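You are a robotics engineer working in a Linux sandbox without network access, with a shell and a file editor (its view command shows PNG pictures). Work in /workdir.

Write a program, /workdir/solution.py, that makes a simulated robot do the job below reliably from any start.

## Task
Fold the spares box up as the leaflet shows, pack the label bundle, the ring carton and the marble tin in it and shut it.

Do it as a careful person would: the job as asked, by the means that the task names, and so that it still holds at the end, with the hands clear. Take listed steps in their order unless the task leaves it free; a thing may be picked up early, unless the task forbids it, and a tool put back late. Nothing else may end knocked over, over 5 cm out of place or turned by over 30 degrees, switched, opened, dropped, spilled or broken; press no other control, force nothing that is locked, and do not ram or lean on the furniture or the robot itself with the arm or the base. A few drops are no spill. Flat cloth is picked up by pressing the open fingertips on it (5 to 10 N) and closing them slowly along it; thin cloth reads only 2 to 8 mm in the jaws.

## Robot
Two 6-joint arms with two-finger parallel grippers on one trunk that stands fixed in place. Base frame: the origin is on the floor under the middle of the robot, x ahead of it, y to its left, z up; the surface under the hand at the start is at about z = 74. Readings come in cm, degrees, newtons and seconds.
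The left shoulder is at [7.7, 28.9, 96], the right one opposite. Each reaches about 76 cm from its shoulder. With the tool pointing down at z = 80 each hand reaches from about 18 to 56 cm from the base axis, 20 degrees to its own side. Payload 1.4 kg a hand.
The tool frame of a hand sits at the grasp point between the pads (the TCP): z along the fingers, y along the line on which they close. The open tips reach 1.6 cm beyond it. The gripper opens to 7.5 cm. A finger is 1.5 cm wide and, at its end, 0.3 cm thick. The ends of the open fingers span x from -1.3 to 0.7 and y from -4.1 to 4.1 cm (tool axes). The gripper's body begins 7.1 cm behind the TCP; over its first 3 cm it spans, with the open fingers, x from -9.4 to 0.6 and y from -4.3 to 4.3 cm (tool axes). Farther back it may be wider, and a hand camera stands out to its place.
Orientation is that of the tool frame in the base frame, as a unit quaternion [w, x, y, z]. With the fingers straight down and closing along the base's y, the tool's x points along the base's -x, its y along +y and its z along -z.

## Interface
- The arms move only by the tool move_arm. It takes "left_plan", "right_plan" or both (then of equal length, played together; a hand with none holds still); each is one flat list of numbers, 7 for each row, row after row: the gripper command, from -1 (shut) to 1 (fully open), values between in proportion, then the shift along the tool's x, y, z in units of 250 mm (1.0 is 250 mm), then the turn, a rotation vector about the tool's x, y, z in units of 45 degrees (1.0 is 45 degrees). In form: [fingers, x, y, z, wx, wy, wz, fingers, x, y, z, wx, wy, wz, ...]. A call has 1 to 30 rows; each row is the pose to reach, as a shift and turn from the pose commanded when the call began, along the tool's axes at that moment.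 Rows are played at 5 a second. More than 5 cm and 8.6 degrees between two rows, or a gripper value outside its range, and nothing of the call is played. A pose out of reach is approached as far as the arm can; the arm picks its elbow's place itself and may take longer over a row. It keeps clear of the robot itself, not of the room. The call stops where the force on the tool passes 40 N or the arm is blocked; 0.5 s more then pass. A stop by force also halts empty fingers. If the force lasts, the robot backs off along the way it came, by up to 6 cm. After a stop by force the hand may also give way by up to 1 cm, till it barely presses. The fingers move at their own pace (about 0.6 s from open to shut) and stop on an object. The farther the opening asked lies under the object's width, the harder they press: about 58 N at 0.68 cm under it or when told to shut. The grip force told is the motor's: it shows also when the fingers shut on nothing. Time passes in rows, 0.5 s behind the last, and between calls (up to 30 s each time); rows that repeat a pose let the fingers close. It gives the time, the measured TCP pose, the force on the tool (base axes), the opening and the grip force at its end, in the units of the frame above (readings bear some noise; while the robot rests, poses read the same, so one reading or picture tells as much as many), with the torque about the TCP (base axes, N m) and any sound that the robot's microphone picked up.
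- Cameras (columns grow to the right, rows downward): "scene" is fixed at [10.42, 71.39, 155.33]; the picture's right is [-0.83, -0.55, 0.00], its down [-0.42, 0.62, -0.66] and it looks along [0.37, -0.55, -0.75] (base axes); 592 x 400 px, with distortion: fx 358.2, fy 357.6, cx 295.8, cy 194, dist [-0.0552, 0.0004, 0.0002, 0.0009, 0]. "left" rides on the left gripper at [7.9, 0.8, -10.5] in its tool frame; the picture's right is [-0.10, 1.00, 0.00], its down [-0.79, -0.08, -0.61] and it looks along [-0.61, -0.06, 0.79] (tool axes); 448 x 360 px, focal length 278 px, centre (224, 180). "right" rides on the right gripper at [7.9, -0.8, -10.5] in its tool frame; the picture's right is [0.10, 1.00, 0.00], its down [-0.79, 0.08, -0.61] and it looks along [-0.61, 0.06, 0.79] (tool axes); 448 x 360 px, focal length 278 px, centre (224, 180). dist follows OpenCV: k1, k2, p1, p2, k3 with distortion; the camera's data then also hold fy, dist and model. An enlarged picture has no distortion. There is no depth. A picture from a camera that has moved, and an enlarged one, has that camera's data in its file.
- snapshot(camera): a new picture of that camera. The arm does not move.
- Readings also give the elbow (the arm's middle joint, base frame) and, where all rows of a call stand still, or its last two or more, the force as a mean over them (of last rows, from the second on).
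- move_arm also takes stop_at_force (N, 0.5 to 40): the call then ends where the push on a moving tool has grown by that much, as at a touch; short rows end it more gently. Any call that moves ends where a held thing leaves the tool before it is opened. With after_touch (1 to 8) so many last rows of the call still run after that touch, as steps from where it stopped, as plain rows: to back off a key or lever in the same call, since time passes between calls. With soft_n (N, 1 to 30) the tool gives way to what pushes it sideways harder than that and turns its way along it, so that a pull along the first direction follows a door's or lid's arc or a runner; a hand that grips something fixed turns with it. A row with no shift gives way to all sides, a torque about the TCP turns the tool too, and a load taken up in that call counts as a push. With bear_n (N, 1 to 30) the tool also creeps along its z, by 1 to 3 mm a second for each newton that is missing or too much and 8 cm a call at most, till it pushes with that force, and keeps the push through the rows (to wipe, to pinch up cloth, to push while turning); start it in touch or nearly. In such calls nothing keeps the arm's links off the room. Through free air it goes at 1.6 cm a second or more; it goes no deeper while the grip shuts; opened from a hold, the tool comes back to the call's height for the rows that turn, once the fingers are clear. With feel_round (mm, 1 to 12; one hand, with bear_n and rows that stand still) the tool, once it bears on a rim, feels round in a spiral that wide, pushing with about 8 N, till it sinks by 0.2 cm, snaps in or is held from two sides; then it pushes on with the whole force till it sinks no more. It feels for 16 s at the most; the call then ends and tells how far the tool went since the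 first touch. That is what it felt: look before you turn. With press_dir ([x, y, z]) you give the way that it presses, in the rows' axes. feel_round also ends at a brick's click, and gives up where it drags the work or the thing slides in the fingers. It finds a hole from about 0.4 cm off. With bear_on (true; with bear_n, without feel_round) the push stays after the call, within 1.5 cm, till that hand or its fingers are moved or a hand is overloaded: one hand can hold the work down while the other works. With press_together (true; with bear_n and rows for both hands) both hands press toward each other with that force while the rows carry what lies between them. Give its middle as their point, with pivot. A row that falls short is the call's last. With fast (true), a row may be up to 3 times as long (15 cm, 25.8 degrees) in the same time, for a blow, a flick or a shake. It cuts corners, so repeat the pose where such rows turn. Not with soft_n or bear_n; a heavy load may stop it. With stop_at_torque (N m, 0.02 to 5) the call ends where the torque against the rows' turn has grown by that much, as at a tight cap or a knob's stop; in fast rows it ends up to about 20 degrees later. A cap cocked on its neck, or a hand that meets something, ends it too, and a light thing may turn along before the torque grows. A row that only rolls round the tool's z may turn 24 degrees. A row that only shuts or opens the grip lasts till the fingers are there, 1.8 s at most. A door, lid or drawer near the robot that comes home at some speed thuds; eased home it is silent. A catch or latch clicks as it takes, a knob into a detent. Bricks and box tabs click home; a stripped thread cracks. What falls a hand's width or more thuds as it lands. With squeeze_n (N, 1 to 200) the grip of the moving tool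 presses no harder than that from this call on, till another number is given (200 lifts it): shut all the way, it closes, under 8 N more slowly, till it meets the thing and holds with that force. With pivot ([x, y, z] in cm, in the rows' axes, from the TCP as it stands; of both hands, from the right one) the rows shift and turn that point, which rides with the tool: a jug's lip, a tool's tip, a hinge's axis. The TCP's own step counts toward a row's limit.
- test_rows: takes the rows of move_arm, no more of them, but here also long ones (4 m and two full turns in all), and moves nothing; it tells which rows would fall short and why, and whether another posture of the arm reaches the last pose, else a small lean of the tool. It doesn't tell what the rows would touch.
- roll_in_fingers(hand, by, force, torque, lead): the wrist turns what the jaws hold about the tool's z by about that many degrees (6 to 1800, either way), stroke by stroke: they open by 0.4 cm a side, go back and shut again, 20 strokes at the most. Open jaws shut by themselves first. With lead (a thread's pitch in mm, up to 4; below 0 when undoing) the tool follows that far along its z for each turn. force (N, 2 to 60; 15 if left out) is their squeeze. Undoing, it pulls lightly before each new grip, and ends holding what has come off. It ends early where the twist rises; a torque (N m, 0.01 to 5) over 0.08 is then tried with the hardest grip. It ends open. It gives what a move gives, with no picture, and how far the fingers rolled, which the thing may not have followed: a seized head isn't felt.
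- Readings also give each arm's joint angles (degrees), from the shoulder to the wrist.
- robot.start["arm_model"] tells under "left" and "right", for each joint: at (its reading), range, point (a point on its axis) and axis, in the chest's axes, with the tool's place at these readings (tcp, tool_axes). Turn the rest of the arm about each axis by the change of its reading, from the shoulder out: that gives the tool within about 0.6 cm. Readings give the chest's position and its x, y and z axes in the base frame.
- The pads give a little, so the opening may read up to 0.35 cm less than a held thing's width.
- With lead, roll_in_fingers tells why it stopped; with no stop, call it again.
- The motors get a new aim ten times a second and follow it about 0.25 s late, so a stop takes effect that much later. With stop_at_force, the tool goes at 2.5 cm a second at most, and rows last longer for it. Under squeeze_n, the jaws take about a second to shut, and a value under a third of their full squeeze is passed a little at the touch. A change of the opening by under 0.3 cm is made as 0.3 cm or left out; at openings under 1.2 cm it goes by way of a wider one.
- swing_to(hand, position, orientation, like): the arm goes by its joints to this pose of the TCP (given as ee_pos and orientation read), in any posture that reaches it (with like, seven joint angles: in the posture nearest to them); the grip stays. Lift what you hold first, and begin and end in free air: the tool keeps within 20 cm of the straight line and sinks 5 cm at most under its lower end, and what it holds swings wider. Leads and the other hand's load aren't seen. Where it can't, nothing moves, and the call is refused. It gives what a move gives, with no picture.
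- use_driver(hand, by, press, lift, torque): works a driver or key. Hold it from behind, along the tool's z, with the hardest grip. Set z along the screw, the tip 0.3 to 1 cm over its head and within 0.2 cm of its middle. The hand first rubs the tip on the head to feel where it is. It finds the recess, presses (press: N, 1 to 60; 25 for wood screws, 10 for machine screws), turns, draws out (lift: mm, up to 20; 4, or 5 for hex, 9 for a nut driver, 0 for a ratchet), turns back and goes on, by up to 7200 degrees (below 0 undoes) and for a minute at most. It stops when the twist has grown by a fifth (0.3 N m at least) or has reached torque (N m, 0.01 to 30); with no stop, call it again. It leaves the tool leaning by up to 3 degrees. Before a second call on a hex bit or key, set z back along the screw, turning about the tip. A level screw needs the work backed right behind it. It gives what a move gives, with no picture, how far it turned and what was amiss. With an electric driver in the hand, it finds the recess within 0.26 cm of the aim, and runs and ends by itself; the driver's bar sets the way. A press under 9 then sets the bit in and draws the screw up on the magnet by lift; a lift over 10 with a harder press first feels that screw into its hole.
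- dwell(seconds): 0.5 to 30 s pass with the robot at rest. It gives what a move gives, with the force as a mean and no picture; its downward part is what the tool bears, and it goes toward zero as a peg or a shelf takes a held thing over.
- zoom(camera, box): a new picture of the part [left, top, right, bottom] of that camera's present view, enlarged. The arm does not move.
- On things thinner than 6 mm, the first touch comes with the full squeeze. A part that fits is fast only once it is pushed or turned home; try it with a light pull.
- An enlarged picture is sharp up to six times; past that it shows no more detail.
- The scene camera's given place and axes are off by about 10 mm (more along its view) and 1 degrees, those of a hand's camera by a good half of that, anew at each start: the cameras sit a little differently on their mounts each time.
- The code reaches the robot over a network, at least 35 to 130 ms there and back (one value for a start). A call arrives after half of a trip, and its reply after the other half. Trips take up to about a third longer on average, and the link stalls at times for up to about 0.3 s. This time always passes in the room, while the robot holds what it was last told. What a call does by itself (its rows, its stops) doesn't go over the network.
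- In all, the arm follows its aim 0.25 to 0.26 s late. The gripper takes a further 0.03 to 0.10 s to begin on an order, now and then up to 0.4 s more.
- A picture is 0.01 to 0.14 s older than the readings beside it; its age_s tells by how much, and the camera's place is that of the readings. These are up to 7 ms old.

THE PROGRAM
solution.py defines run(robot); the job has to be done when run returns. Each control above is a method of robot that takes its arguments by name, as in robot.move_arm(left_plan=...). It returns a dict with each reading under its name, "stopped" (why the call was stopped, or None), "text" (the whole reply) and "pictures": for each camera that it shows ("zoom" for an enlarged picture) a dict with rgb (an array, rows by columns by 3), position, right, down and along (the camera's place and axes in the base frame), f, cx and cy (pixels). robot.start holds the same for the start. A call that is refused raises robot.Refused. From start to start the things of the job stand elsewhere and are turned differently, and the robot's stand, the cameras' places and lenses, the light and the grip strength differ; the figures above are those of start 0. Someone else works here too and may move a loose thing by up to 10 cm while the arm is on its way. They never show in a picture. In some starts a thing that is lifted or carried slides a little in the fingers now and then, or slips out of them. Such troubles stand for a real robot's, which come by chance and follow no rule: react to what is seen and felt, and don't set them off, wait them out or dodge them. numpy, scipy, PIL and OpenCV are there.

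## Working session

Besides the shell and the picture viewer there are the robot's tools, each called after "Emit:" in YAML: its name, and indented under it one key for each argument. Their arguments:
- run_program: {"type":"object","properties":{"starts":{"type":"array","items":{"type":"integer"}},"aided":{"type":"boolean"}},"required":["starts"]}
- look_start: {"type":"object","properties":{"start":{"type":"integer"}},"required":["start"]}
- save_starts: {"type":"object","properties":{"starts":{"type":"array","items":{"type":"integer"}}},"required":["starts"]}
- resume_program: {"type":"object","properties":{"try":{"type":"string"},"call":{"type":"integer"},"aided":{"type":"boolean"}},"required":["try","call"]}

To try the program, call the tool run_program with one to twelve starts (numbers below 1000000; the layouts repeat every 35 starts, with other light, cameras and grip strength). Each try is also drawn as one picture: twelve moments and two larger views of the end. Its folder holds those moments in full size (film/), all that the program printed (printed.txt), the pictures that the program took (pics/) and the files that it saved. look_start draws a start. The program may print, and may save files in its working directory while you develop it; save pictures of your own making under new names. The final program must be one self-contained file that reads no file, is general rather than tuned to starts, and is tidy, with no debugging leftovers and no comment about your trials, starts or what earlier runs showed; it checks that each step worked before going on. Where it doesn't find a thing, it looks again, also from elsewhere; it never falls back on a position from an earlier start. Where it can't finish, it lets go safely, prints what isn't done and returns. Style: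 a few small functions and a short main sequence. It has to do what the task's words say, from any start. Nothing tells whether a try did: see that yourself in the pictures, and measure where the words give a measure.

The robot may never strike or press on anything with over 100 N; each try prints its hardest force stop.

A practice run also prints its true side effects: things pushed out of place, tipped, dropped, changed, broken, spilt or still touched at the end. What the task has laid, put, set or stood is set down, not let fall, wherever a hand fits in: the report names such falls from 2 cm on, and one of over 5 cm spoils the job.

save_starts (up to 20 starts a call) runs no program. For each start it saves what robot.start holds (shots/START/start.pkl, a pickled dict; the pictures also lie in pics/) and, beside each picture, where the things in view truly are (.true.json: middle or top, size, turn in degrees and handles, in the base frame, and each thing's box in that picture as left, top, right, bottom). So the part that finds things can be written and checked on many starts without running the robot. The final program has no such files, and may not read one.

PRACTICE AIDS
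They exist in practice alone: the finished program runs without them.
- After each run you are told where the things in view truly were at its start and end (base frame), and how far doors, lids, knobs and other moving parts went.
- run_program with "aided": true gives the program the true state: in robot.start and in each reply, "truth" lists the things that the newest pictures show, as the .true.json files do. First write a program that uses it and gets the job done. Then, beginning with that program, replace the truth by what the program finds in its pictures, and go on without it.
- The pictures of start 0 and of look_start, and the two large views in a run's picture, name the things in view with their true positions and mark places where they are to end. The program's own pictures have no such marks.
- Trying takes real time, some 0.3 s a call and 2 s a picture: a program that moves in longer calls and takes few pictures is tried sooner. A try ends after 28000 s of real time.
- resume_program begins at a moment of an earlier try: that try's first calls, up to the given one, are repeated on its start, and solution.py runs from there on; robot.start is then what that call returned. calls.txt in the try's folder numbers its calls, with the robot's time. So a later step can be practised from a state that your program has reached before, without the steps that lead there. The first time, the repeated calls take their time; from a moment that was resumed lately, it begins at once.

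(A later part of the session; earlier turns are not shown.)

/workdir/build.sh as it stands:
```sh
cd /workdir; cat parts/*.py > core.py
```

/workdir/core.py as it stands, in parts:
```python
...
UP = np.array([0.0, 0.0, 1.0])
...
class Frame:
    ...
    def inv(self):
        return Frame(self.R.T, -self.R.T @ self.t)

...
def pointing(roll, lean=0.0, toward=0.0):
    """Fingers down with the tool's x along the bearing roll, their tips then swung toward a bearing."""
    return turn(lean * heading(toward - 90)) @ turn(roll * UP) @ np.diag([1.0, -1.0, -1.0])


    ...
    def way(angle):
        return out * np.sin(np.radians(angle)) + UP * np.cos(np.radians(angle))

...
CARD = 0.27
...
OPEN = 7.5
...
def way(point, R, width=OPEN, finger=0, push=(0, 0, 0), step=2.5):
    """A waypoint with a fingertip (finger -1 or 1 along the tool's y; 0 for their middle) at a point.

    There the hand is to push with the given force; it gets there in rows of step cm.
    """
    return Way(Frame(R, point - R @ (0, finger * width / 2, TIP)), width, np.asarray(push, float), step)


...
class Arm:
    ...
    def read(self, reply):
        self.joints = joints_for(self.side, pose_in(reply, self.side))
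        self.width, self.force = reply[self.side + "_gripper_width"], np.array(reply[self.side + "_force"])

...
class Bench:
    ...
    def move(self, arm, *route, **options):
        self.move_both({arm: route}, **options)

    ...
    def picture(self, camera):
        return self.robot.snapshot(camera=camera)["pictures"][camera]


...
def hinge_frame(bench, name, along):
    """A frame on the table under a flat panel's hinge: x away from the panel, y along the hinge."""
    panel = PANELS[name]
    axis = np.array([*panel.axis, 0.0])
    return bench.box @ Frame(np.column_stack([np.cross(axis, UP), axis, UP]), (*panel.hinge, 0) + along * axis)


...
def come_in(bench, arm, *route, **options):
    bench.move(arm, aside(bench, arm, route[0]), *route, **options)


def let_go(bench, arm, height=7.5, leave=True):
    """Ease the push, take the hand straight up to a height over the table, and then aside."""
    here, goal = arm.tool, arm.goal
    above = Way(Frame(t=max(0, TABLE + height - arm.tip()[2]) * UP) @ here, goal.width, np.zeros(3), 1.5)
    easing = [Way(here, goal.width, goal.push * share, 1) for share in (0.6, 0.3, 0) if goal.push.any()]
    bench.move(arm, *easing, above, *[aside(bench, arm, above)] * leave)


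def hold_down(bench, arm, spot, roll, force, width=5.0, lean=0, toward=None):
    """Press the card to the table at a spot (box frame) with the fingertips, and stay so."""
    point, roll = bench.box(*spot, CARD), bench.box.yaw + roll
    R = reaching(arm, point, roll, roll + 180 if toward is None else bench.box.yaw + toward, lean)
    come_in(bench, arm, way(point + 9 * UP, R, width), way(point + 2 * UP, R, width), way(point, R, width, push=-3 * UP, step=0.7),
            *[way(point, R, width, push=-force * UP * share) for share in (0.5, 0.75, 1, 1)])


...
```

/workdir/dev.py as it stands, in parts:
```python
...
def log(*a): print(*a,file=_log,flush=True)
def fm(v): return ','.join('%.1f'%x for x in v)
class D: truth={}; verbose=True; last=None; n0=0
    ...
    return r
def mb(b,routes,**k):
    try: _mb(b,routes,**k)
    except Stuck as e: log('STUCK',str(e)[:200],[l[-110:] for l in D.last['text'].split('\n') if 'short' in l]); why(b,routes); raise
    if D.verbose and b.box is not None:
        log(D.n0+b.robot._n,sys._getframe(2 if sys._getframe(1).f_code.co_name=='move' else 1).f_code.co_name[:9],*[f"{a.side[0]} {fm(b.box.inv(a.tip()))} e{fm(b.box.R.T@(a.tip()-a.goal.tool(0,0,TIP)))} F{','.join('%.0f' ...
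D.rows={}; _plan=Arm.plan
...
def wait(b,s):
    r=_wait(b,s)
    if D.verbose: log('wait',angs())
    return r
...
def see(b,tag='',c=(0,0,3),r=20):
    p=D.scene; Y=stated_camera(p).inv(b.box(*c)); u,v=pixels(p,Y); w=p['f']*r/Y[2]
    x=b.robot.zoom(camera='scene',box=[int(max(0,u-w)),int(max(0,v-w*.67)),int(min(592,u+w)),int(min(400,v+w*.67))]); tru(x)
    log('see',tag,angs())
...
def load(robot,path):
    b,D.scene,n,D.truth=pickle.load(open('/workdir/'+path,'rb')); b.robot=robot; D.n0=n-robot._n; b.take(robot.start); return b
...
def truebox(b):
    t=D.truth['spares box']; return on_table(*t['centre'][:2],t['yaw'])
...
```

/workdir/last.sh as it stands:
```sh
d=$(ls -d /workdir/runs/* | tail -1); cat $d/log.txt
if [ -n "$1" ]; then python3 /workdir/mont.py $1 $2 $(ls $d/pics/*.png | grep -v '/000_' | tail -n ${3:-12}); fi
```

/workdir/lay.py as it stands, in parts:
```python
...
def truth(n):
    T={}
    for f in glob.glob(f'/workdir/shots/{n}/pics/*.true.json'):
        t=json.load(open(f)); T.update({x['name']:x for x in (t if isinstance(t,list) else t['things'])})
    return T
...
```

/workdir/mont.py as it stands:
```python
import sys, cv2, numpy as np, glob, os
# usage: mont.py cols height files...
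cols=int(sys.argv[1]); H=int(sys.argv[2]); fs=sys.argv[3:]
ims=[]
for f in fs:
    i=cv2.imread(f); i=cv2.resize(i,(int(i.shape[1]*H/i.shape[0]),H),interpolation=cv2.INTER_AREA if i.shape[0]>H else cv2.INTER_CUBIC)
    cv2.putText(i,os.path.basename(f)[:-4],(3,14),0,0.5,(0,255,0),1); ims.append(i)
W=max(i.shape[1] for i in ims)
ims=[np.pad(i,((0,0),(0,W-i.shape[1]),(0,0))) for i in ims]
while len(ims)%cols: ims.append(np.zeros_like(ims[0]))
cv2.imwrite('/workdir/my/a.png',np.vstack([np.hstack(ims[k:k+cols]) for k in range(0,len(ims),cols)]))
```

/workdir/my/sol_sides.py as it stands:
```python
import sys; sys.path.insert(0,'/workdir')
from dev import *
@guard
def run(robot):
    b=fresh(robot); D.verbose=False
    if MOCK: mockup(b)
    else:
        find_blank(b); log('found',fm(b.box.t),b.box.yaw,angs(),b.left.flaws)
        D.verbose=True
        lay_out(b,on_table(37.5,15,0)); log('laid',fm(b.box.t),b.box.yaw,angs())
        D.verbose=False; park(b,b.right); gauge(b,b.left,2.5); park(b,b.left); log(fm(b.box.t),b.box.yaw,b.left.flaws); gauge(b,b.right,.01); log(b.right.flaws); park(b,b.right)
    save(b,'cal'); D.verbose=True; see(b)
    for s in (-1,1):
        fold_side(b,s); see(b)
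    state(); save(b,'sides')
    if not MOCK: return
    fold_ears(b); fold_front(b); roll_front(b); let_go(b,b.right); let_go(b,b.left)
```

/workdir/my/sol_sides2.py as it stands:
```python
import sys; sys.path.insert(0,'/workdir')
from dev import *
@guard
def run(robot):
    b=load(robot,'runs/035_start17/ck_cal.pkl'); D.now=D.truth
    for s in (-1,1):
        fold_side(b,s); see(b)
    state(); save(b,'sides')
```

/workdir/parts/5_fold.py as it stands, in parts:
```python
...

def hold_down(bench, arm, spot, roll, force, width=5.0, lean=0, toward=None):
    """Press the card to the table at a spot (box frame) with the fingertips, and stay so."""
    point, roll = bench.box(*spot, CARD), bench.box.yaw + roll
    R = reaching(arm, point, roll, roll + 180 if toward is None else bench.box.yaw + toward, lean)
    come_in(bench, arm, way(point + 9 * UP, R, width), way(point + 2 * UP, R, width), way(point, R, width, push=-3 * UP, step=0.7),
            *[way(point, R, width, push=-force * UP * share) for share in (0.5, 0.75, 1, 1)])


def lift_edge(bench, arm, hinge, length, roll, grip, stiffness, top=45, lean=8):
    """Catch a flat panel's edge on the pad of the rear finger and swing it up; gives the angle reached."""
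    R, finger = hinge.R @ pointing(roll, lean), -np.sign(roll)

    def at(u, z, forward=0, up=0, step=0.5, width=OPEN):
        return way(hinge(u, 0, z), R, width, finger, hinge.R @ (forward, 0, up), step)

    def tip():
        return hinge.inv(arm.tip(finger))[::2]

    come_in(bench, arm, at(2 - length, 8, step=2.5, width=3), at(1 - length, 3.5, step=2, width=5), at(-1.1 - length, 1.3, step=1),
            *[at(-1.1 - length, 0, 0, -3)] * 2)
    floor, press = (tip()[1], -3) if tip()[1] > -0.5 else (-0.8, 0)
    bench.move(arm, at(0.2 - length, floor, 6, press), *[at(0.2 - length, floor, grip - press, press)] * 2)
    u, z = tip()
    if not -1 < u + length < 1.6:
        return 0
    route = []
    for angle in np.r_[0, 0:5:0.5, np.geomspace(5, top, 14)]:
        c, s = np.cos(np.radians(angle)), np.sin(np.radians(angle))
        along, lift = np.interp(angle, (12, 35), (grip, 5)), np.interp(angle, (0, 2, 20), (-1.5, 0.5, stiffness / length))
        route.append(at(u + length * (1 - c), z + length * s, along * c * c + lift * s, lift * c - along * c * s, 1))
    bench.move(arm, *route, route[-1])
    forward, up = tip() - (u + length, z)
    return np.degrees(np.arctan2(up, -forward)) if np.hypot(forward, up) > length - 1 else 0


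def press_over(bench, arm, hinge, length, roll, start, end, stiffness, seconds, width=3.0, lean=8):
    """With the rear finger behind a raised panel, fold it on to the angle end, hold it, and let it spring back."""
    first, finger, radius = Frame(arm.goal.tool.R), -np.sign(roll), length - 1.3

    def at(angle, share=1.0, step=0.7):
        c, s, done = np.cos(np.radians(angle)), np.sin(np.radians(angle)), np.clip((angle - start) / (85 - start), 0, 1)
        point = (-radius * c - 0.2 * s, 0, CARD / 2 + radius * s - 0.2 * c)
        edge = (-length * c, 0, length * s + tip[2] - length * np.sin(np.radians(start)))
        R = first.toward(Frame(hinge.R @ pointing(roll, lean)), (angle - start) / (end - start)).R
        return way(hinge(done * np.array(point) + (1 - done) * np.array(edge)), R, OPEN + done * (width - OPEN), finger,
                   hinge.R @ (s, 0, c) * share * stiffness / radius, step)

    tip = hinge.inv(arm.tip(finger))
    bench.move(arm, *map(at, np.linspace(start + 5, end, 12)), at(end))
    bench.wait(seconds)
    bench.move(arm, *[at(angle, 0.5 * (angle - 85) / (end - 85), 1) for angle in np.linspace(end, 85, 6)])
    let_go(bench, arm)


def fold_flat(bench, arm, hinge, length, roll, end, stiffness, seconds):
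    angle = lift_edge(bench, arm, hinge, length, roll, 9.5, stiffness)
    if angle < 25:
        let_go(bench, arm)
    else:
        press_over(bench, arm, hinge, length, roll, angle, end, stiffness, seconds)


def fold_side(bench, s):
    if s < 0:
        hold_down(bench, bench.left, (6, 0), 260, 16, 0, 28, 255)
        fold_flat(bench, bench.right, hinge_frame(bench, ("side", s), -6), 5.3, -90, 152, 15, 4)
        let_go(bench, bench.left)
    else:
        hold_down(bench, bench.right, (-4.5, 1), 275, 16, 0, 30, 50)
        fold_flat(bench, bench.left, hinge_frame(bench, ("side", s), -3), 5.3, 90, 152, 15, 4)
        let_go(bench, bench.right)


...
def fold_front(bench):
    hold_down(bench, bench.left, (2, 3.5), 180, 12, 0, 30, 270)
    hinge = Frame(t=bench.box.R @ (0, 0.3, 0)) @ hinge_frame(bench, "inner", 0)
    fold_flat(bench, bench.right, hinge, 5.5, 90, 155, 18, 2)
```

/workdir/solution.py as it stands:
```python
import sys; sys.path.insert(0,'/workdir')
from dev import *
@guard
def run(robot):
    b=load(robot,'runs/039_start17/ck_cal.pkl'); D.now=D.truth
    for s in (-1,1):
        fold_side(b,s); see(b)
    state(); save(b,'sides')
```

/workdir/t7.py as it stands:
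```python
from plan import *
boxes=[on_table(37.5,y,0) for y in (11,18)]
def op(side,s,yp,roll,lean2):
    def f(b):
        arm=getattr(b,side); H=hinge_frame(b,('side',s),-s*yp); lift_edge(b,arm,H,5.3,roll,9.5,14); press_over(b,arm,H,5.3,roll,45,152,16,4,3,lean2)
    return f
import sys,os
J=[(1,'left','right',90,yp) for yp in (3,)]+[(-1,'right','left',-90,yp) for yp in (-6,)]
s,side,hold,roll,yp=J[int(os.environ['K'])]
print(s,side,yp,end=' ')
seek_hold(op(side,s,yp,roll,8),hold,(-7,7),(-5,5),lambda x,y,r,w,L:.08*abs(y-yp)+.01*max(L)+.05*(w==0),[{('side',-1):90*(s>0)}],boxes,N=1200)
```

```bash
cd /workdir && ./last.sh 2 400 2| cut -c1-200
```

```text
48 come_in l 5.5,0.1,0.0 e-0.5,0.1,-0.3 F-0,1,19 w0.0 [37.5,14.9 -2] 
49 come_in r -12.9,-6.4,0.5 e-0.1,-0.4,-0.0 F1,2,9 w7.5 
50 lift_edge r -11.0,-6.6,0.5 e0.5,-0.6,-0.0 F-11,-5,5 w7.5 [37.6,14.8 -2] 
51 lift_edge r -7.2,-6.1,4.7 e2.3,-0.1,0.5 F-1,-1,-2 w7.5 [38.1,14.7 0] 
52 let_go r -6.1,-17.4,9.6 e-0.1,-0.0,0.2 F2,3,-0 w7.5 
53 let_go l 5.6,13.9,9.4 e0.2,0.3,-0.2 F-4,-1,-0 w0.0 
see  
55 come_in r -5.1,0.2,0.1 e-0.6,-0.8,-0.1 F-3,-2,22 w0.0 
56 come_in l 12.6,2.8,0.2 e-0.2,-0.2,-0.3 F-0,0,6 w7.5 [38.2,14.7 0] 
57 lift_edge l 11.9,2.6,0.1 e0.4,-0.4,-0.1 F11,-1,2 w7.5 
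58 lift_edge l 6.9,3.5,3.4 e-3.5,0.5,-0.5 F4,-1,-1 w7.5 [38.1,14.9 0] 
59 let_go l 5.5,14.8,9.3 e-0.3,0.5,-0.2 F4,1,-1 w7.5 
60 let_go r -4.6,-16.8,9.4 e-0.3,-0.1,-0.2 F1,2,-1 w0.0 
see  
 {}
CK sides 61
```

```bash
cd /workdir && cat > my/exp_lift.py <<'E'
import sys; sys.path.insert(0,'/workdir')
from dev import *
import itertools
def trials(b,s,P):
    robot=b.robot; arm=b.right if s<0 else b.left; hold=b.left if s<0 else b.right; length=5.3; name='left side' if s<0 else 'right side'; roll=90*s; fg=-s; first=True
    hold_down(b,hold,*(((6,0),260,16,0,28,255) if s<0 else ((-4.5,1),275,16,0,30,50)))
    for lean,grip,shove,dz,up in P:
        b.box=truebox(b)@D.off; hinge=hinge_frame(b,('side',s),-6 if s<0 else -3); R=hinge.R@pointing(roll,lean); B0=truebox(b)
        at=lambda u,z,f=0,up=0,step=.5,w=OPEN: way(hinge(u,0,z),R,w,fg,hinge.R@(f,0,up),step)
        tip=lambda: hinge.inv(arm.tip(fg))[::2]
        if first: come_in(b,arm,at(2-length,8,step=2.5,w=3),at(1-length,3.5,step=2,w=5))
        b.move(arm,at(-1.1-length,1.3,step=1),*[at(-1.1-length,0,0,-3)]*2); fl=tip()[1]
        if first: b.picture(arm.side)
        first=False
        b.move(arm,at(.2-length,fl,6,-3),*[at(.2-length,fl,shove,-3)]*2); u,z=tip(); F=hinge.R.T@arm.force
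        b.move(arm,at(u,z,grip,-2),*[at(u,z+h,grip,min(up,-2+15*h),2) for h in np.arange(dz,.81,dz)])
        e=tip(); log(s,(lean,grip,shove,dz,up),'u%.2f F%.0f'%(u+length,F[0]),'-> %.2f %.2f'%(e[0]+length,e[1]-z),'F%.0f'%(hinge.R.T@arm.force)[0],'ANG',D.truth[name]['now'],'box',fm((B0.inv@truebox(b)).t[:1]))
        b.move(arm,at(-1.1-length,1.3,step=1))
    let_go(b,arm); let_go(b,hold)
@guard
def run(robot):
    b=load(robot,'runs/039_start17/ck_cal.pkl'); D.now=D.truth; see(b); D.verbose=False
    D.off=truebox(b).inv@b.box
    P=[(l,g,10,dz,1) for l in (3,8,15) for g in (4,8) for dz in (.05,.2)]
    for s in (-1,1): trials(b,s,P)
E
cp my/exp_lift.py solution.py
```

```text
(no output)
```

Emit:
resume_program:
  try: "runs/039_start17"
  call: 46
  aided: true

```text
start 17: the program ran to its end; ended at 275 s after 107 calls; force stops 0; side effects: none; picture: runs/043_start17/film.png
truly, at the start (base frame, cm): spares box middle [37.7, 15.2, 74.1], turned -9.0 degrees; label bundle middle [38.2, -11.5, 74.9], turned -142.0 degrees; spares box inside top [37.8, 15.3, 74.3], turned -9.0 degrees; ring carton middle [27.7, -28.0, 75.0], turned -120.0 degrees; marble tin middle [27.5, -10.7, 75.0], turned -42.0 degrees; spares box back wall middle [39.4, 25.6, 74.1], turned to 0.0 degrees (shut 90.0, open 0.0); spares box left side middle [25.1, 17.2, 74.1], turned to 0.0 degrees (shut 90.0, open 0.0); spares box front wall middle [36.1, 4.7, 74.1], turned to -0.0 degrees (shut 90.0, open 0.0); spares box left back ear middle [26.7, 27.5, 74.1], turned to 0.0 degrees (shut 90.0, open 0.0); spares box wall top middle [35.6, 1.8, 74.1], turned to -0.0 degrees (shut 90.0, open 0.0); spares box right side middle [50.4, 13.2, 74.1], turned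 to 0.0 degrees (shut 90.0, open 0.0); spares box left front ear middle [23.4, 6.8, 74.1], turned to -0.0 degrees (shut 90.0, open 0.0); spares box inner wall middle [35.1, -1.1, 74.1], turned to 0.0 degrees (shut 90.0, open 0.0); spares box right back ear middle [52.0, 23.6, 74.1], turned to 0.0 degrees (shut 90.0, open 0.0); spares box right front ear middle [48.7, 2.8, 74.1], turned to -0.0 degrees (shut 90.0, open 0.0); spares box lid middle [40.9, 35.6, 74.1], turned to 0.0 degrees (shut 90.0, open 0.0)
truly, at the end (base frame, cm): spares box middle [38.8, 14.3, 74.2], turned 3.0 degrees; label bundle middle [38.2, -11.5, 74.9], turned -142.0 degrees; spares box inside top [38.8, 14.5, 74.3], turned 3.0 degrees; ring carton middle [27.7, -28.0, 75.0], turned -120.0 degrees; marble tin middle [27.5, -10.7, 75.0], turned -42.0 degrees; spares box inner wall middle [39.7, -2.2, 74.2], turned to 0.0 degrees (shut 90.0, open 0.0); spares box back wall middle [38.2, 24.9, 74.2], turned to -0.0 degrees (shut 90.0, open 0.0); spares box wall top middle [39.5, 0.8, 74.2], turned to -0.0 degrees (shut 90.0, open 0.0); spares box right back ear middle [51.0, 25.5, 74.2], turned to 0.1 degrees (shut 90.0, open 0.0); spares box left front ear middle [26.6, 3.1, 74.2], turned to 0.0 degrees (shut 90.0, open 0.0); spares box front wall middle [39.4, 3.8, 74.2], turned to 0.0 degrees (shut 90.0, open 0.0); spares box lid middle [37.6, 34.9, 74.1], turned to -0.0 degrees (shut 90.0, open 0.0); spares box right lid wing middle [49.3, 35.9, 74.2], turned to 0.0 degrees (shut 90.0, open 0.0); spares box right side middle [51.6, 15.0, 74.2], turned to 0.6 degrees (shut 90.0, open 0.0); spares box lid flap middle [37.1, 44.5, 74.2], turned to 0.0 degrees (shut 90.0, open 0.0); spares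 box left side middle [26.0, 13.6, 74.2], turned to 0.4 degrees (shut 90.0, open 0.0)
truly, parts that move: spares box back wall turns from 90 (shut) to 0 (open) degrees: 0 at the start, 0 to 0 on the way, -0 at the end; spares box left side turns from 90 (shut) to 0 (open) degrees: 0 at the start, 0 to 6.5 on the way, 0.4 at the end; spares box front wall turns from 90 (shut) to 0 (open) degrees: -0 at the start, -0 to -0 on the way, 0 at the end; spares box left back ear turns from 90 (shut) to 0 (open) degrees: 0 at the start, 0 to 0 on the way, 0 at the end; spares box wall top turns from 90 (shut) to 0 (open) degrees: -0 at the start, -0 to -0 on the way, -0 at the end; spares box right side turns from 90 (shut) to 0 (open) degrees: 0 at the start, 0 to 6.2 on the way, 0.6 at the end; spares box left front ear turns from 90 (shut) to 0 (open) degrees: -0 at the start, -0 to -0 on the way, 0 at the end; spares box inner wall turns from 90 (shut) to 0 (open) degrees: 0 at the start, 0 to 0 on the way, 0 at the end
```

```bash
cd /workdir && ./last.sh | cut -c1-200
```

```text
see  [37.5,14.9 -2] 
-1 (3, 4, 10, 0.05, 1) u0.53 F-11 -> 0.40 0.53 F-3 ANG 3.5 box 0.0
-1 (3, 4, 10, 0.2, 1) u0.62 F-11 -> 0.53 0.70 F-4 ANG 6.1 box 0.1
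-1 (3, 8, 10, 0.05, 1) u0.57 F-9 -> 1.03 0.54 F-6 ANG 4.1 box 0.3
-1 (3, 8, 10, 0.2, 1) u0.60 F-10 -> 1.01 0.37 F-7 ANG 2.6 box 0.3
-1 (8, 4, 10, 0.05, 1) u0.52 F-11 -> 0.42 0.69 F-3 ANG 6.5 box 0.0
-1 (8, 4, 10, 0.2, 1) u0.55 F-10 -> 0.45 0.47 F-4 ANG 3.9 box 0.1
-1 (8, 8, 10, 0.05, 1) u0.48 F-10 -> 0.62 0.53 F-6 ANG 4.7 box 0.1
-1 (8, 8, 10, 0.2, 1) u0.45 F-10 -> 0.64 0.57 F-6 ANG 4.4 box 0.1
-1 (15, 4, 10, 0.05, 1) u0.58 F-10 -> 0.47 0.53 F-5 ANG 4.7 box 0.1
-1 (15, 4, 10, 0.2, 1) u0.53 F-10 -> 0.39 0.46 F-4 ANG 4.1 box 0.0
-1 (15, 8, 10, 0.05, 1) u0.39 F-10 -> 0.57 0.56 F-6 ANG 5.3 box 0.1
-1 (15, 8, 10, 0.2, 1) u0.45 F-10 -> 0.52 0.66 F-6 ANG 5.8 box 0.0
1 (3, 4, 10, 0.05, 1) u0.42 F-8 -> 0.17 0.47 F-4 ANG 3.6 box 0.0
1 (3, 4, 10, 0.2, 1) u0.41 F-11 -> 0.16 0.48 F-4 ANG 4.4 box 0.0
1 (3, 8, 10, 0.05, 1) u0.39 F-9 -> 0.32 0.46 F-8 ANG 4.4 box 0.0
1 (3, 8, 10, 0.2, 1) u0.40 F-12 -> 0.30 0.49 F-8 ANG 4.2 box 0.0
1 (8, 4, 10, 0.05, 1) u0.32 F-12 -> 0.14 0.59 F-4 ANG 5.0 box 0.0
1 (8, 4, 10, 0.2, 1) u0.43 F-10 -> 0.21 0.68 F-9 ANG 6.2 box 0.0
1 (8, 8, 10, 0.05, 1) u0.41 F-9 -> 0.33 0.48 F-9 ANG 4.2 box 0.0
1 (8, 8, 10, 0.2, 1) u0.44 F-11 -> 0.35 0.56 F-8 ANG 5.5 box 0.0
1 (15, 4, 10, 0.05, 1) u0.24 F-10 -> 0.80 0.92 F-1 ANG 0.3 box 0.0
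1 (15, 4, 10, 0.2, 1) u0.23 F-11 -> 0.04 0.49 F-6 ANG 3.9 box 0.0
1 (15, 8, 10, 0.05, 1) u0.24 F-7 -> 0.12 0.44 F-7 ANG 3.9 box 0.0
1 (15, 8, 10, 0.2, 1) u0.22 F-7 -> 0.08 0.29 F-4 ANG 2.5 box 0.0
```

```bash
cd /workdir && python3 - <<'E'
s=open('my/exp_lift.py').read()
a=s.index("        b.move(arm,at(u,z,grip,-2)"); b=s.index("        b.move(arm,at(-1.1-length,1.3,step=1))\n    let_go")
s=s[:a]+'''        b.move(arm,at(u,z,grip,-2)); out=[]
        for ang in range(3,28,3):
            c,n=np.cos(np.radians(ang)),np.sin(np.radians(ang)); lift=min(up,ang*up/12)
            b.move(arm,at(u+length*(1-c),z+length*n,grip*c+lift*n,lift*c-grip*n,dz)); e=tip(); F=hinge.R.T@arm.force; A=D.truth[name]['now']
            out.append('%.1f(%.2f %.2f F%.0f,%.0f,%.0f)'%(A,e[0]-u-length*(1-np.cos(np.radians(A))),e[1]-z-length*np.sin(np.radians(A)),*F))
            if ang>4 and A<1.5: break
        log(s,(lean,grip,shove,dz,up),*out,'box',fm((B0.inv@truebox(b)).t[:1]))
        if A>15: break
'''+s[b:]
s=s.replace("P=[(l,g,10,dz,1) for l in (3,8,15) for g in (4,8) for dz in (.05,.2)]","P=[(8,6,10,.2,3),(15,9,10,.2,3),(3,9,10,.2,3),(8,13,13,.2,3),(22,9,10,.2,3)]")
open('solution.py','w').write(s)
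E
```

```text
(no output)
```

Emit:
resume_program:
  try: "runs/039_start17"
  call: 46
  aided: true

```text
start 17: the program ran to its end; ended at 178 s after 74 calls; force stops 0; side effects: none; picture: runs/044_start17/film.png
truly, at the start (base frame, cm): spares box middle [37.7, 15.2, 74.1], turned -9.0 degrees; label bundle middle [38.2, -11.5, 74.9], turned -142.0 degrees; spares box inside top [37.8, 15.3, 74.3], turned -9.0 degrees; ring carton middle [27.7, -28.0, 75.0], turned -120.0 degrees; marble tin middle [27.5, -10.7, 75.0], turned -42.0 degrees; spares box back wall middle [39.4, 25.6, 74.1], turned to 0.0 degrees (shut 90.0, open 0.0); spares box left side middle [25.1, 17.2, 74.1], turned to 0.0 degrees (shut 90.0, open 0.0); spares box front wall middle [36.1, 4.7, 74.1], turned to -0.0 degrees (shut 90.0, open 0.0); spares box left back ear middle [26.7, 27.5, 74.1], turned to 0.0 degrees (shut 90.0, open 0.0); spares box wall top middle [35.6, 1.8, 74.1], turned to -0.0 degrees (shut 90.0, open 0.0); spares box right side middle [50.4, 13.2, 74.1], turned to 0.0 degrees (shut 90.0, open 0.0); spares box left front ear middle [23.4, 6.8, 74.1], turned to -0.0 degrees (shut 90.0, open 0.0); spares box inner wall middle [35.1, -1.1, 74.1], turned to 0.0 degrees (shut 90.0, open 0.0); spares box right back ear middle [52.0, 23.6, 74.1], turned to 0.0 degrees (shut 90.0, open 0.0); spares box right front ear middle [48.7, 2.8, 74.1], turned to -0.0 degrees (shut 90.0, open 0.0); spares box lid middle [40.9, 35.6, 74.1], turned to 0.0 degrees (shut 90.0, open 0.0)
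truly, at the end (base frame, cm): spares box middle [40.3, 14.2, 74.2], turned 8.0 degrees; label bundle middle [38.2, -11.5, 74.9], turned -142.0 degrees; spares box inside top [40.3, 14.3, 74.3], turned 8.0 degrees; ring carton middle [27.7, -28.0, 75.0], turned -120.0 degrees; marble tin middle [27.5, -10.7, 75.0], turned -42.0 degrees; spares box back wall middle [38.8, 24.6, 74.2], turned to 0.0 degrees (shut 90.0, open 0.0); spares box left front ear middle [29.1, 2.0, 74.2], turned to 0.0 degrees (shut 90.0, open 0.0); spares box inner wall middle [42.6, -2.2, 74.2], turned to 0.0 degrees (shut 90.0, open 0.0); spares box right back ear middle [51.5, 26.3, 74.2], turned to 0.1 degrees (shut 90.0, open 0.0); spares box wall top middle [42.2, 0.7, 74.2], turned to -0.0 degrees (shut 90.0, open 0.0); spares box lid middle [37.4, 34.6, 74.2], turned to -0.0 degrees (shut 90.0, open 0.0); spares box front wall middle [41.7, 3.7, 74.2], turned to 0.0 degrees (shut 90.0, open 0.0); spares box right lid wing middle [49.0, 36.5, 74.2], turned to 0.0 degrees (shut 90.0, open 0.0); spares box right side middle [53.0, 15.9, 74.2], turned to 2.0 degrees (shut 90.0, open 0.0); spares box left side middle [27.6, 12.4, 74.2], turned to 1.0 degrees (shut 90.0, open 0.0); spares box lid flap middle [36.1, 44.1, 74.2], turned to 0.0 degrees (shut 90.0, open 0.0)
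truly, parts that move: spares box back wall turns from 90 (shut) to 0 (open) degrees: 0 at the start, 0 to 0 on the way, 0 at the end; spares box left side turns from 90 (shut) to 0 (open) degrees: 0 at the start, 0 to 13.7 on the way, 1 at the end; spares box front wall turns from 90 (shut) to 0 (open) degrees: -0 at the start, -0 to -0 on the way, 0 at the end; spares box left back ear turns from 90 (shut) to 0 (open) degrees: 0 at the start, 0 to 0 on the way, 0 at the end; spares box wall top turns from 90 (shut) to 0 (open) degrees: -0 at the start, -0 to -0 on the way, -0 at the end; spares box right side turns from 90 (shut) to 0 (open) degrees: 0 at the start, 0 to 17.1 on the way, 2 at the end; spares box left front ear turns from 90 (shut) to 0 (open) degrees: -0 at the start, -0 to -0 on the way, 0 at the end; spares box inner wall turns from 90 (shut) to 0 (open) degrees: 0 at the start, 0 to 0 on the way, 0 at the end
```

```bash
cd /workdir && ./last.sh | cut -c1-400
```

```text
see  [37.5,14.9 -2] 
-1 (8, 6, 10, 0.2, 3) 0.0(-0.07 0.10 F-6,-3,-1) 0.4(-0.03 0.18 F-5,-1,-2) box 0.0
-1 (15, 9, 10, 0.2, 3) 1.9(0.61 -0.07 F-7,-4,0) 2.1(0.60 0.01 F-5,0,-3) 5.2(0.63 0.03 F-6,1,-4) 6.0(0.64 0.04 F-5,-1,-4) 7.5(0.71 0.04 F-6,-1,-4) 11.4(0.75 0.02 F-6,-2,-4) 11.7(0.80 0.03 F-7,-2,-4) 13.2(0.86 0.02 F-6,-1,-4) 13.7(0.96 0.05 F-6,-1,-5) box 0.7
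-1 (3, 9, 10, 0.2, 3) 0.4(0.30 0.06 F-9,-2,-2) 4.0(0.38 0.15 F-6,-2,-2) 4.2(0.41 0.15 F-6,-0,-3) 6.1(0.46 0.17 F-5,-0,-3) 8.2(0.49 0.18 F-9,-1,-4) 9.1(0.49 0.19 F-6,-0,-4) 10.2(0.59 0.21 F-6,-1,-4) 10.5(0.66 0.16 F-6,-1,-4) 10.9(0.79 0.16 F-7,-1,-4) box 0.6
-1 (8, 13, 13, 0.2, 3) 3.4(1.25 0.10 F-11,-6,1) 4.0(1.35 0.13 F-9,-5,-2) 4.2(1.41 0.19 F-8,-1,-4) 4.9(1.45 0.19 F-9,-2,-5) 6.3(1.46 0.19 F-9,-3,-4) 6.7(1.52 0.19 F-8,-1,-4) 7.0(1.57 0.20 F-8,-2,-4) 10.3(1.60 0.19 F-9,-1,-3) 13.3(1.64 0.19 F-9,-4,-3) box 1.3
-1 (22, 9, 10, 0.2, 3) 0.5(0.08 0.13 F-6,4,-2) 1.4(0.07 0.13 F-6,2,-2) box 0.0
1 (8, 6, 10, 0.2, 3) 0.5(-0.16 0.12 F-8,-0,-2) 2.3(-0.17 0.10 F-5,-0,-3) 4.2(-0.14 0.11 F-8,0,-2) 7.9(-0.11 0.12 F-12,1,-3) 8.4(-0.14 0.14 F-9,-1,-4) 10.7(-0.12 0.12 F-11,0,-4) 13.2(-0.12 0.12 F-11,1,-3) 15.7(-0.11 0.11 F-13,1,-3) 17.1(-0.08 0.12 F-11,1,-4) box 0.0
```

```bash
cd /workdir && python3 - <<'E'
s=open('parts/5_fold.py').read()
a=s.index("    bench.move(arm, at(0.2 - length, floor, 6, press)"); b=s.index("def press_over")
s=s[:a]+'''    bench.move(arm, at(0.2 - length, floor, 6, press), *[at(0.2 - length, floor, 10, press)] * 2)
    (u, z), lift, angle = tip(), stiffness / length, 0
    if not -1 < u + length < 1.6:
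        return 0

    def on_edge(angle, lift):
        c, s = np.cos(np.radians(angle)), np.sin(np.radians(angle))
        along, lift = np.interp(angle, (20, 45), (7, 4)), np.interp(angle, (0, 2, 12), (-1.5, 1, lift))
        return at(u + length * (1 - c), z + length * s, along * c + lift * s, lift * c - along * s / 2, 1)

    for stage in ((0, 0, 1, 2, 3, 4.5, 6, 8, 10, 12, 14, 16), (18, 20, 23, 26, 30), (33, 37, 41, 45)):
        bench.move(arm, *[on_edge(goal, lift) for goal in stage])
        forward, up = tip() - (u + length, z)
        if np.hypot(forward, up) < length - 0.9:
            return 0
        angle = np.degrees(np.arctan2(up, -forward))
        lift += np.clip(0.2 * (stage[-1] - angle), -1.5, 1.5)
    return angle


'''+s[b:]
s=s.replace("def lift_edge(bench, arm, hinge, length, roll, grip, stiffness, top=45, lean=8):","def lift_edge(bench, arm, hinge, length, roll, stiffness, lean=8):")
s=s.replace("lift_edge(bench, arm, hinge, length, roll, 9.5, stiffness)","lift_edge(bench, arm, hinge, length, roll, stiffness)")
s=s.replace("width=5.0, lean=0, toward=None):","width=5.0, lean=0, toward=None, brace=(0, 0)):")
s=s.replace("*[way(point, R, width, push=-force * UP * share) for share in (0.5, 0.75, 1, 1)])","*[way(point, R, width, push=bench.box.R @ (*brace, -force) * share) for share in (0.5, 0.75, 1, 1)])")
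s=s.replace("0, 28, 255)","0, 28, 255, (-4, 0))").replace("0, 30, 50)","0, 30, 50, (2, 0))").replace("152, 15, 4)","152, 17, 4)")
open('parts/5_fold.py','w').write(s)
E
sh build.sh; sed -i 's/roll,9.5,14)/roll,17)/' t7.py; sed 's/035_start17/039_start17/' my/sol_sides2.py > solution.py
```

```text
(no output)
```

Emit:
resume_program:
  try: "runs/039_start17"
  call: 46
  aided: true

```text
start 17: the program ran to its end; ended at 121 s after 16 calls; force stops 0; side effects: none; picture: runs/045_start17/film.png
truly, at the start (base frame, cm): spares box middle [37.7, 15.2, 74.1], turned -9.0 degrees; label bundle middle [38.2, -11.5, 74.9], turned -142.0 degrees; spares box inside top [37.8, 15.3, 74.3], turned -9.0 degrees; ring carton middle [27.7, -28.0, 75.0], turned -120.0 degrees; marble tin middle [27.5, -10.7, 75.0], turned -42.0 degrees; spares box back wall middle [39.4, 25.6, 74.1], turned to 0.0 degrees (shut 90.0, open 0.0); spares box left side middle [25.1, 17.2, 74.1], turned to 0.0 degrees (shut 90.0, open 0.0); spares box front wall middle [36.1, 4.7, 74.1], turned to -0.0 degrees (shut 90.0, open 0.0); spares box left back ear middle [26.7, 27.5, 74.1], turned to 0.0 degrees (shut 90.0, open 0.0); spares box wall top middle [35.6, 1.8, 74.1], turned to -0.0 degrees (shut 90.0, open 0.0); spares box right side middle [50.4, 13.2, 74.1], turned to 0.0 degrees (shut 90.0, open 0.0); spares box left front ear middle [23.4, 6.8, 74.1], turned to -0.0 degrees (shut 90.0, open 0.0); spares box inner wall middle [35.1, -1.1, 74.1], turned to 0.0 degrees (shut 90.0, open 0.0); spares box right back ear middle [52.0, 23.6, 74.1], turned to 0.0 degrees (shut 90.0, open 0.0); spares box right front ear middle [48.7, 2.8, 74.1], turned to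 -0.0 degrees (shut 90.0, open 0.0); spares box lid middle [40.9, 35.6, 74.1], turned to 0.0 degrees (shut 90.0, open 0.0)
truly, at the end (base frame, cm): spares box middle [37.5, 14.8, 74.2], turned -2.0 degrees; label bundle middle [38.2, -11.5, 74.9], turned -142.0 degrees; spares box inside top [37.5, 15.0, 74.3], turned -2.0 degrees; ring carton middle [27.7, -28.0, 75.0], turned -120.0 degrees; marble tin middle [27.5, -10.7, 75.0], turned -42.0 degrees; spares box inner wall middle [37.1, -1.7, 74.2], turned to 0.0 degrees (shut 90.0, open 0.0); spares box wall top middle [37.1, 1.2, 74.2], turned to -0.0 degrees (shut 90.0, open 0.0); spares box back wall middle [37.8, 25.4, 74.2], turned to 0.0 degrees (shut 90.0, open 0.0); spares box front wall middle [37.2, 4.2, 74.2], turned to 0.0 degrees (shut 90.0, open 0.0); spares box right back ear middle [50.6, 24.9, 74.3], turned to 0.0 degrees (shut 90.0, open 0.0); spares box lid middle [38.1, 35.4, 74.2], turned to -0.0 degrees (shut 90.0, open 0.0); spares box right lid wing middle [49.8, 35.4, 74.2], turned to 0.0 degrees (shut 90.0, open 0.0); spares box left front ear middle [24.4, 4.7, 74.2], turned to 0.0 degrees (shut 90.0, open 0.0); spares box right side middle [50.3, 14.4, 74.3], turned to 3.1 degrees (shut 90.0, open 0.0); spares box lid flap middle [38.4, 45.0, 74.2], turned to 0.0 degrees (shut 90.0, open 0.0); spares box left side middle [24.7, 15.2, 74.2], turned to 0.1 degrees (shut 90.0, open 0.0)
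truly, parts that move: spares box back wall turns from 90 (shut) to 0 (open) degrees: 0 at the start, 0 to 0 on the way, 0 at the end; spares box left side turns from 90 (shut) to 0 (open) degrees: 0 at the start, 0 to 11.8 on the way, 0.1 at the end; spares box front wall turns from 90 (shut) to 0 (open) degrees: -0 at the start, -0 to -0 on the way, 0 at the end; spares box left back ear turns from 90 (shut) to 0 (open) degrees: 0 at the start, 0 to 0 on the way, 0 at the end; spares box wall top turns from 90 (shut) to 0 (open) degrees: -0 at the start, -0 to -0 on the way, -0 at the end; spares box right side turns from 90 (shut) to 0 (open) degrees: 0 at the start, 0 to 13.6 on the way, 3.1 at the end; spares box left front ear turns from 90 (shut) to 0 (open) degrees: -0 at the start, -0 to -0 on the way, 0 at the end; spares box inner wall turns from 90 (shut) to 0 (open) degrees: 0 at the start, 0 to 0 on the way, 0 at the end
```

```bash
cd /workdir && ./last.sh 2 400 2| cut -c1-200
```

```text
48 come_in l 5.1,0.0,-0.1 e-0.9,0.0,-0.3 F3,2,20 w0.0 [37.5,14.9 -2] 
49 come_in r -13.0,-6.5,0.5 e-0.1,-0.5,-0.0 F-0,0,8 w7.5 
50 lift_edge r -11.3,-6.6,0.5 e0.3,-0.6,-0.0 F-9,-4,5 w7.5 [37.5,14.8 -2] 
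51 lift_edge r -11.1,-6.5,1.7 e0.0,-0.5,-0.2 F-7,2,-3 w7.5 ls=12
52 lift_edge r -6.7,-6.1,4.6 e3.9,-0.1,1.5 F-0,-1,-2 w7.5 ls=0
53 let_go r -6.0,-17.3,9.8 e-0.1,-0.0,0.4 F1,3,0 w7.5 
54 let_go l 4.5,13.8,9.3 e0.0,0.3,-0.3 F-3,-1,-0 w0.0 
see  
56 come_in r -5.0,0.1,0.1 e-0.5,-0.9,-0.1 F-4,-2,22 w0.0 
57 come_in l 12.5,2.7,0.2 e-0.3,-0.3,-0.3 F-4,0,6 w7.5 
58 lift_edge l 11.4,2.7,0.1 e-0.1,-0.3,-0.0 F11,-2,2 w7.5 
59 lift_edge l 11.4,2.7,1.5 e0.1,-0.3,-0.2 F12,-2,-4 w7.5 rs=14
60 lift_edge l 6.0,3.5,2.6 e-4.7,0.5,-0.2 F3,0,-2 w7.5 rs=3
61 let_go l 5.5,14.7,9.3 e0.0,0.4,-0.2 F0,1,-2 w7.5 
62 let_go r -4.1,-16.7,9.5 e0.1,0.0,-0.1 F1,2,0 w0.0 
see  
 {'rs': 3}
CK sides 63
```

```bash
cd /workdir && python3 - <<'E'
s=open('parts/5_fold.py').read()
a=s.index("def lift_edge"); b=s.index("def fold_side")
s=s[:a]+'''class Lever:
    """The rear finger of an open hand at work on a panel, placed by its distance from the hinge and its height."""

    def __init__(self, bench, arm, hinge, length, roll, effort):
        self.bench, self.arm, self.hinge, self.length, self.effort = bench, arm, hinge, length, effort
        self.R, self.finger = hinge.R @ pointing(roll, 8), -np.sign(roll)

    def at(self, u, z, forward=0, up=0, step=1.0, width=OPEN):
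        return way(self.hinge(u, 0, z), self.R, width, self.finger, self.hinge.R @ (forward, 0, up), step)

    def tip(self):
        return self.hinge.inv(self.arm.tip(self.finger))[::2]

    def move(self, *route):
        self.bench.move(self.arm, *route)

    def pry(self):
        """Lift the flat panel by the friction of the pad on its edge; gives the last angle at which it held."""
        at, length, lift, angle = self.at, self.length, self.effort, 0
        self.move(at(-1.1 - length, 1.3), *[at(-1.1 - length, 0, 0, -3, 0.5)] * 2)
        floor, press = (self.tip()[1], -3) if self.tip()[1] > -0.5 else (-0.8, 0)
        grip = 3 + 2.8 * self.effort
        self.move(at(0.2 - length, floor, 6, press, 0.5), *[at(0.2 - length, floor, max(grip, 10), press)] * 2)
        u, z = self.tip()

        def on_edge(angle):
            c, s, up = np.cos(np.radians(angle)), np.sin(np.radians(angle)), np.interp(angle, (0, 2, 12), (-1.5, 1, lift))
            return at(u + length * (1 - c), z + length * s, grip * c + up * s, up * c - 0.8 * grip * s)

        for stage in ((0, 1, 2, 3, 4.5, 6, 8, 10, 12, 13.5, 15, 16.5, 18), (19.5, 21, 23, 25, 27, 29), (31, 34, 37, 40)):
            self.move(*map(on_edge, stage))
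            forward, up = self.tip() - (u + length, z)
            if np.hypot(forward, up) < length - 1.1:
                self.move(at(self.tip()[0] - 1, 4))
                break
            angle = np.degrees(np.arctan2(up, -forward))
            lift += np.clip(0.15 * (stage[-1] - angle), -1, 1)
        self.move(at(-0.7 - length, 2.5))
        return angle

    def behind(self, angle, share=1.0, step=0.8):
        """The waypoint at which the finger, from behind the panel, holds it at this angle."""
        c, s, late = np.cos(np.radians(angle)), np.sin(np.radians(angle)), np.clip((angle - 45) / 40, 0, 1)
        edge = np.array([-self.length * c, max(self.length * s - 1.3, 0.1)])
        face = (self.length - 1.3) * np.array([-c, s]) + (-0.15 * s, CARD / 2 - 0.15 * c)
        turning, along = share * self.effort * (0.6 + angle / 150), np.interp(angle, (25, 60), (5, 0))
        return self.at(*(edge + late * (face - edge)), turning * s + along * c, turning * c - along * s / 2, step,
                       OPEN + late * (3 - OPEN))

    def angle(self):
        u, z = self.tip()
        return np.degrees(np.arctan2(z - CARD / 2, -u) + 0.15 / np.hypot(u, z))

    def fold(self, end, seconds):
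        """Fold the flat panel to the angle end, hold it there, and let it spring back."""
        come_in(self.bench, self.arm, self.at(2 - self.length, 8, step=2.5, width=3), self.at(1 - self.length, 3.5, step=2, width=5))
        for attempt in range(3):
            if self.pry() > 24:
                break
        self.move(self.at(-0.4 - self.length, 0.1), *map(self.behind, (12, 15, 19, 24, 30, 37, 45, 55, 65, 75, 90)))
        self.move(*map(self.behind, np.linspace(100, end, 6)), self.behind(end))
        self.move(*[self.behind(end, 1 + np.clip(0.25 * (end - self.angle()), -2, 4) / (1.6 * self.effort))] * 2)
        self.bench.wait(seconds)
        self.move(*[self.behind(angle, 0.5 * (angle - 85) / (end - 85), 1.2) for angle in np.linspace(end, 85, 6)])
        let_go(self.bench, self.arm)


'''+s[b:]
s=s.replace('fold_flat(bench, bench.right, hinge_frame(bench, ("side", s), -6), 5.3, -90, 152, 17, 4)','Lever(bench, bench.right, hinge_frame(bench, ("side", s), -6), 5.3, -90, 3.2).fold(152, 4)')
s=s.replace('fold_flat(bench, bench.left, hinge_frame(bench, ("side", s), -3), 5.3, 90, 152, 17, 4)','Lever(bench, bench.left, hinge_frame(bench, ("side", s), -3), 5.3, 90, 3.2).fold(152, 4)')
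s=s.replace("fold_flat(bench, bench.right, hinge, 5.5, 90, 155, 18, 2)","Lever(bench, bench.right, hinge, 5.5, 90, 3.5).fold(155, 2)")
s=s.replace("260, 16, 0, 28, 255, (-4, 0))","260, 18, 0, 28, 255, (-5, 0))").replace("275, 16, 0, 30, 50, (2, 0))","275, 18, 0, 30, 50, (3, 0))")
open('parts/5_fold.py','w').write(s)
s=open('dev.py').read()
s=s.replace("sys._getframe(2 if sys._getframe(1).f_code.co_name=='move' else 1).f_code.co_name[:9]","caller()").replace("def mb(b,routes","""def caller():
    f=sys._getframe(2)
    while f.f_code.co_name=='move': f=f.f_back
    return f.f_code.co_name[:9]
def mb(b,routes""")
open('dev.py','w').write(s)
E
sh build.sh; cp my/sol_sides.py solution.py;  for y in 11 18; do GAP=2 FF=1 YC=$y python3 mock.py 17 | awk '$2<33'; done; sed 's/035_start17/039_start17/' my/sol_sides2.py > solution.py
```

```text
call 6 hands 1.2 4 cam fm
call 7 hands 0.3 4 cam fm
call 8 hands 0.7 0 cam fm
call 9 hands 0.8 0 cam fm
call 12 hands 1.1 6 cam fm
call 13 hands 1.1 1 cam fm
call 15 hands 1.4 0 cam fm
start 17 calls 79
call 6 hands 1.0 4 cam fm
call 7 hands 0.3 4 cam fm
call 8 hands 0.7 0 cam fm
call 9 hands 0.7 3 cam fm
call 12 hands 1.5 6 cam fm
call 13 hands 1.5 0 cam fm
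call 15 hands 1.8 2 fore wrist
call 16 hands 1.7 2 fore wrist
start 17 calls 79
```

Emit:
resume_program:
  try: "runs/039_start17"
  call: 46
  aided: true

```text
start 17: the program ran to its end; ended at 152 s after 32 calls; force stops 0; side effects: none; picture: runs/046_start17/film.png
truly, at the start (base frame, cm): spares box middle [37.7, 15.2, 74.1], turned -9.0 degrees; label bundle middle [38.2, -11.5, 74.9], turned -142.0 degrees; spares box inside top [37.8, 15.3, 74.3], turned -9.0 degrees; ring carton middle [27.7, -28.0, 75.0], turned -120.0 degrees; marble tin middle [27.5, -10.7, 75.0], turned -42.0 degrees; spares box back wall middle [39.4, 25.6, 74.1], turned to 0.0 degrees (shut 90.0, open 0.0); spares box left side middle [25.1, 17.2, 74.1], turned to 0.0 degrees (shut 90.0, open 0.0); spares box front wall middle [36.1, 4.7, 74.1], turned to -0.0 degrees (shut 90.0, open 0.0); spares box left back ear middle [26.7, 27.5, 74.1], turned to 0.0 degrees (shut 90.0, open 0.0); spares box wall top middle [35.6, 1.8, 74.1], turned to -0.0 degrees (shut 90.0, open 0.0); spares box right side middle [50.4, 13.2, 74.1], turned to 0.0 degrees (shut 90.0, open 0.0); spares box left front ear middle [23.4, 6.8, 74.1], turned to -0.0 degrees (shut 90.0, open 0.0); spares box inner wall middle [35.1, -1.1, 74.1], turned to 0.0 degrees (shut 90.0, open 0.0); spares box right back ear middle [52.0, 23.6, 74.1], turned to 0.0 degrees (shut 90.0, open 0.0); spares box right front ear middle [48.7, 2.8, 74.1], turned to -0.0 degrees (shut 90.0, open 0.0); spares box lid middle [40.9, 35.6, 74.1], turned to 0.0 degrees (shut 90.0, open 0.0)
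truly, at the end (base frame, cm): spares box middle [38.2, 14.4, 74.2], turned 2.0 degrees; label bundle middle [38.2, -11.5, 74.9], turned -142.0 degrees; spares box inside top [38.2, 14.6, 74.3], turned 2.0 degrees; ring carton middle [27.7, -28.0, 75.0], turned -120.0 degrees; marble tin middle [27.5, -10.7, 75.0], turned -42.0 degrees; spares box left front ear middle [27.7, 3.5, 76.7], turned to -0.3 degrees (shut 90.0, open 0.0); spares box inner wall middle [38.8, -2.1, 74.2], turned to 0.0 degrees (shut 90.0, open 0.0); spares box wall top middle [38.7, 0.9, 74.2], turned to -0.0 degrees (shut 90.0, open 0.0); spares box right back ear middle [50.6, 25.4, 74.5], turned to 0.1 degrees (shut 90.0, open 0.0); spares box back wall middle [37.8, 25.0, 74.2], turned to 0.0 degrees (shut 90.0, open 0.0); spares box right lid wing middle [49.1, 35.8, 74.2], turned to 0.0 degrees (shut 90.0, open 0.0); spares box front wall middle [38.6, 3.9, 74.2], turned to 0.0 degrees (shut 90.0, open 0.0); spares box lid middle [37.4, 35.1, 74.2], turned to -0.0 degrees (shut 90.0, open 0.0); spares box left side middle [27.3, 14.0, 76.7], turned to 73.2 degrees (shut 90.0, open 0.0); spares box right side middle [51.0, 14.9, 74.5], turned to 7.8 degrees (shut 90.0, open 0.0); spares box left back ear middle [26.9, 24.5, 76.7], turned to -0.3 degrees (shut 90.0, open 0.0)
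truly, parts that move: spares box back wall turns from 90 (shut) to 0 (open) degrees: 0 at the start, 0 to 0 on the way, 0 at the end; spares box left side turns from 90 (shut) to 0 (open) degrees: 0 at the start, 0 to 134.3 on the way, 73.2 at the end; spares box front wall turns from 90 (shut) to 0 (open) degrees: -0 at the start, -0 to -0 on the way, 0 at the end; spares box left back ear turns from 90 (shut) to 0 (open) degrees: 0 at the start, -0.3 to 0 on the way, -0.3 at the end; spares box wall top turns from 90 (shut) to 0 (open) degrees: -0 at the start, -0 to -0 on the way, -0 at the end; spares box right side turns from 90 (shut) to 0 (open) degrees: 0 at the start, 0 to 33.4 on the way, 7.8 at the end; spares box left front ear turns from 90 (shut) to 0 (open) degrees: -0 at the start, -0.3 to -0 on the way, -0.3 at the end; spares box inner wall turns from 90 (shut) to 0 (open) degrees: 0 at the start, 0 to 0 on the way, 0 at the end
```

```bash
cd /workdir && ./last.sh 2 400 2| cut -c1-200
```

```text
48 come_in l 5.0,0.0,-0.1 e-1.0,0.0,-0.4 F5,2,22 w0.0 [37.5,14.9 -2] 
49 come_in r -12.3,-6.2,3.6 e-0.3,-0.2,-0.3 F-1,0,1 w5.0 
50 pry r -13.0,-6.5,0.5 e-0.1,-0.5,-0.1 F1,-0,8 w7.5 [37.5,14.8 -2] 
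51 pry r -11.1,-6.6,0.5 e0.4,-0.6,0.0 F-13,-3,5 w7.5 
52 pry r -10.2,-7.4,1.6 e0.6,-1.4,-0.5 F-8,2,-4 w7.5 [38.0,14.6 0] ls=10
53 pry r -10.0,-7.5,2.1 e0.5,-1.5,-1.0 F-10,-1,-3 w7.5 [38.0,14.5 1] ls=15
54 pry r -9.6,-7.7,2.9 e0.4,-1.7,-1.0 F-10,-1,-2 w7.5 [38.1,14.4 1] ls=26
55 pry r -12.3,-5.8,2.8 e0.1,0.2,-0.2 F1,4,-1 w7.5 ls=7
56 fold r -10.3,-6.4,3.9 e-1.5,-0.4,-0.5 F-7,-3,2 w3.1 [38.2,14.3 2] ls=53
57 fold r -6.7,-6.5,2.1 e-1.5,-0.5,-0.3 F-8,-5,7 w3.1 ls=105
58 fold r -6.7,-6.5,1.9 e-1.5,-0.5,-0.4 F-6,-1,8 w3.1 ls=107
wait ls=134
60 fold r -9.3,-6.1,4.1 e-0.2,-0.1,-0.2 F2,5,-1 w3.1 ls=74
61 let_go r -5.7,-17.4,9.4 e0.3,-0.1,0.0 F1,4,0 w3.1 
62 let_go l 5.2,13.8,9.4 e0.4,0.3,-0.2 F-4,-1,0 w0.0 
see  
64 come_in r -4.8,-0.1,0.1 e-0.3,-1.1,-0.2 F-4,-2,24 w0.0 
65 come_in l 11.7,2.9,3.6 e-0.3,-0.1,-0.2 F-0,-1,1 w5.0 
66 pry l 12.6,3.0,0.2 e-0.3,0.0,-0.4 F-2,-0,7 w7.5 [38.2,14.4 2] 
67 pry l 11.9,2.7,0.1 e0.4,-0.3,-0.0 F13,-0,2 w7.5 
68 pry l 11.8,2.8,1.2 e0.1,-0.2,-0.5 F15,-0,-2 w7.5 rs=12
69 pry l 11.4,2.9,2.3 e0.2,-0.1,-0.5 F14,-1,-0 w7.5 rs=24
70 pry l 11.0,2.9,3.0 e0.3,-0.1,-0.6 F14,-1,1 w7.5 rs=33
71 pry l 11.8,3.0,2.9 e-0.6,0.0,-0.1 F-5,0,1 w7.5 rs=11
72 fold l 5.7,3.1,3.8 e-3.1,0.1,-0.5 F4,0,-1 w3.0 rs=8
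73 fold l 2.8,3.5,1.0 e-2.4,0.5,-1.3 F3,-0,-0 w3.0 
74 fold l 3.9,3.2,1.4 e-1.3,0.2,-0.9 F0,0,-2 w3.0 
wait 
76 fold l 8.9,2.9,4.2 e-0.3,-0.1,-0.1 F-5,0,2 w3.0 
77 let_go l 6.2,14.5,9.6 e0.3,0.2,0.2 F3,1,0 w3.0 
78 let_go r -4.1,-17.0,9.6 e-0.2,-0.3,-0.0 F1,2,-1 w0.0 
see  
 {'ls': 73, 'rs': 8}
CK sides 79
```

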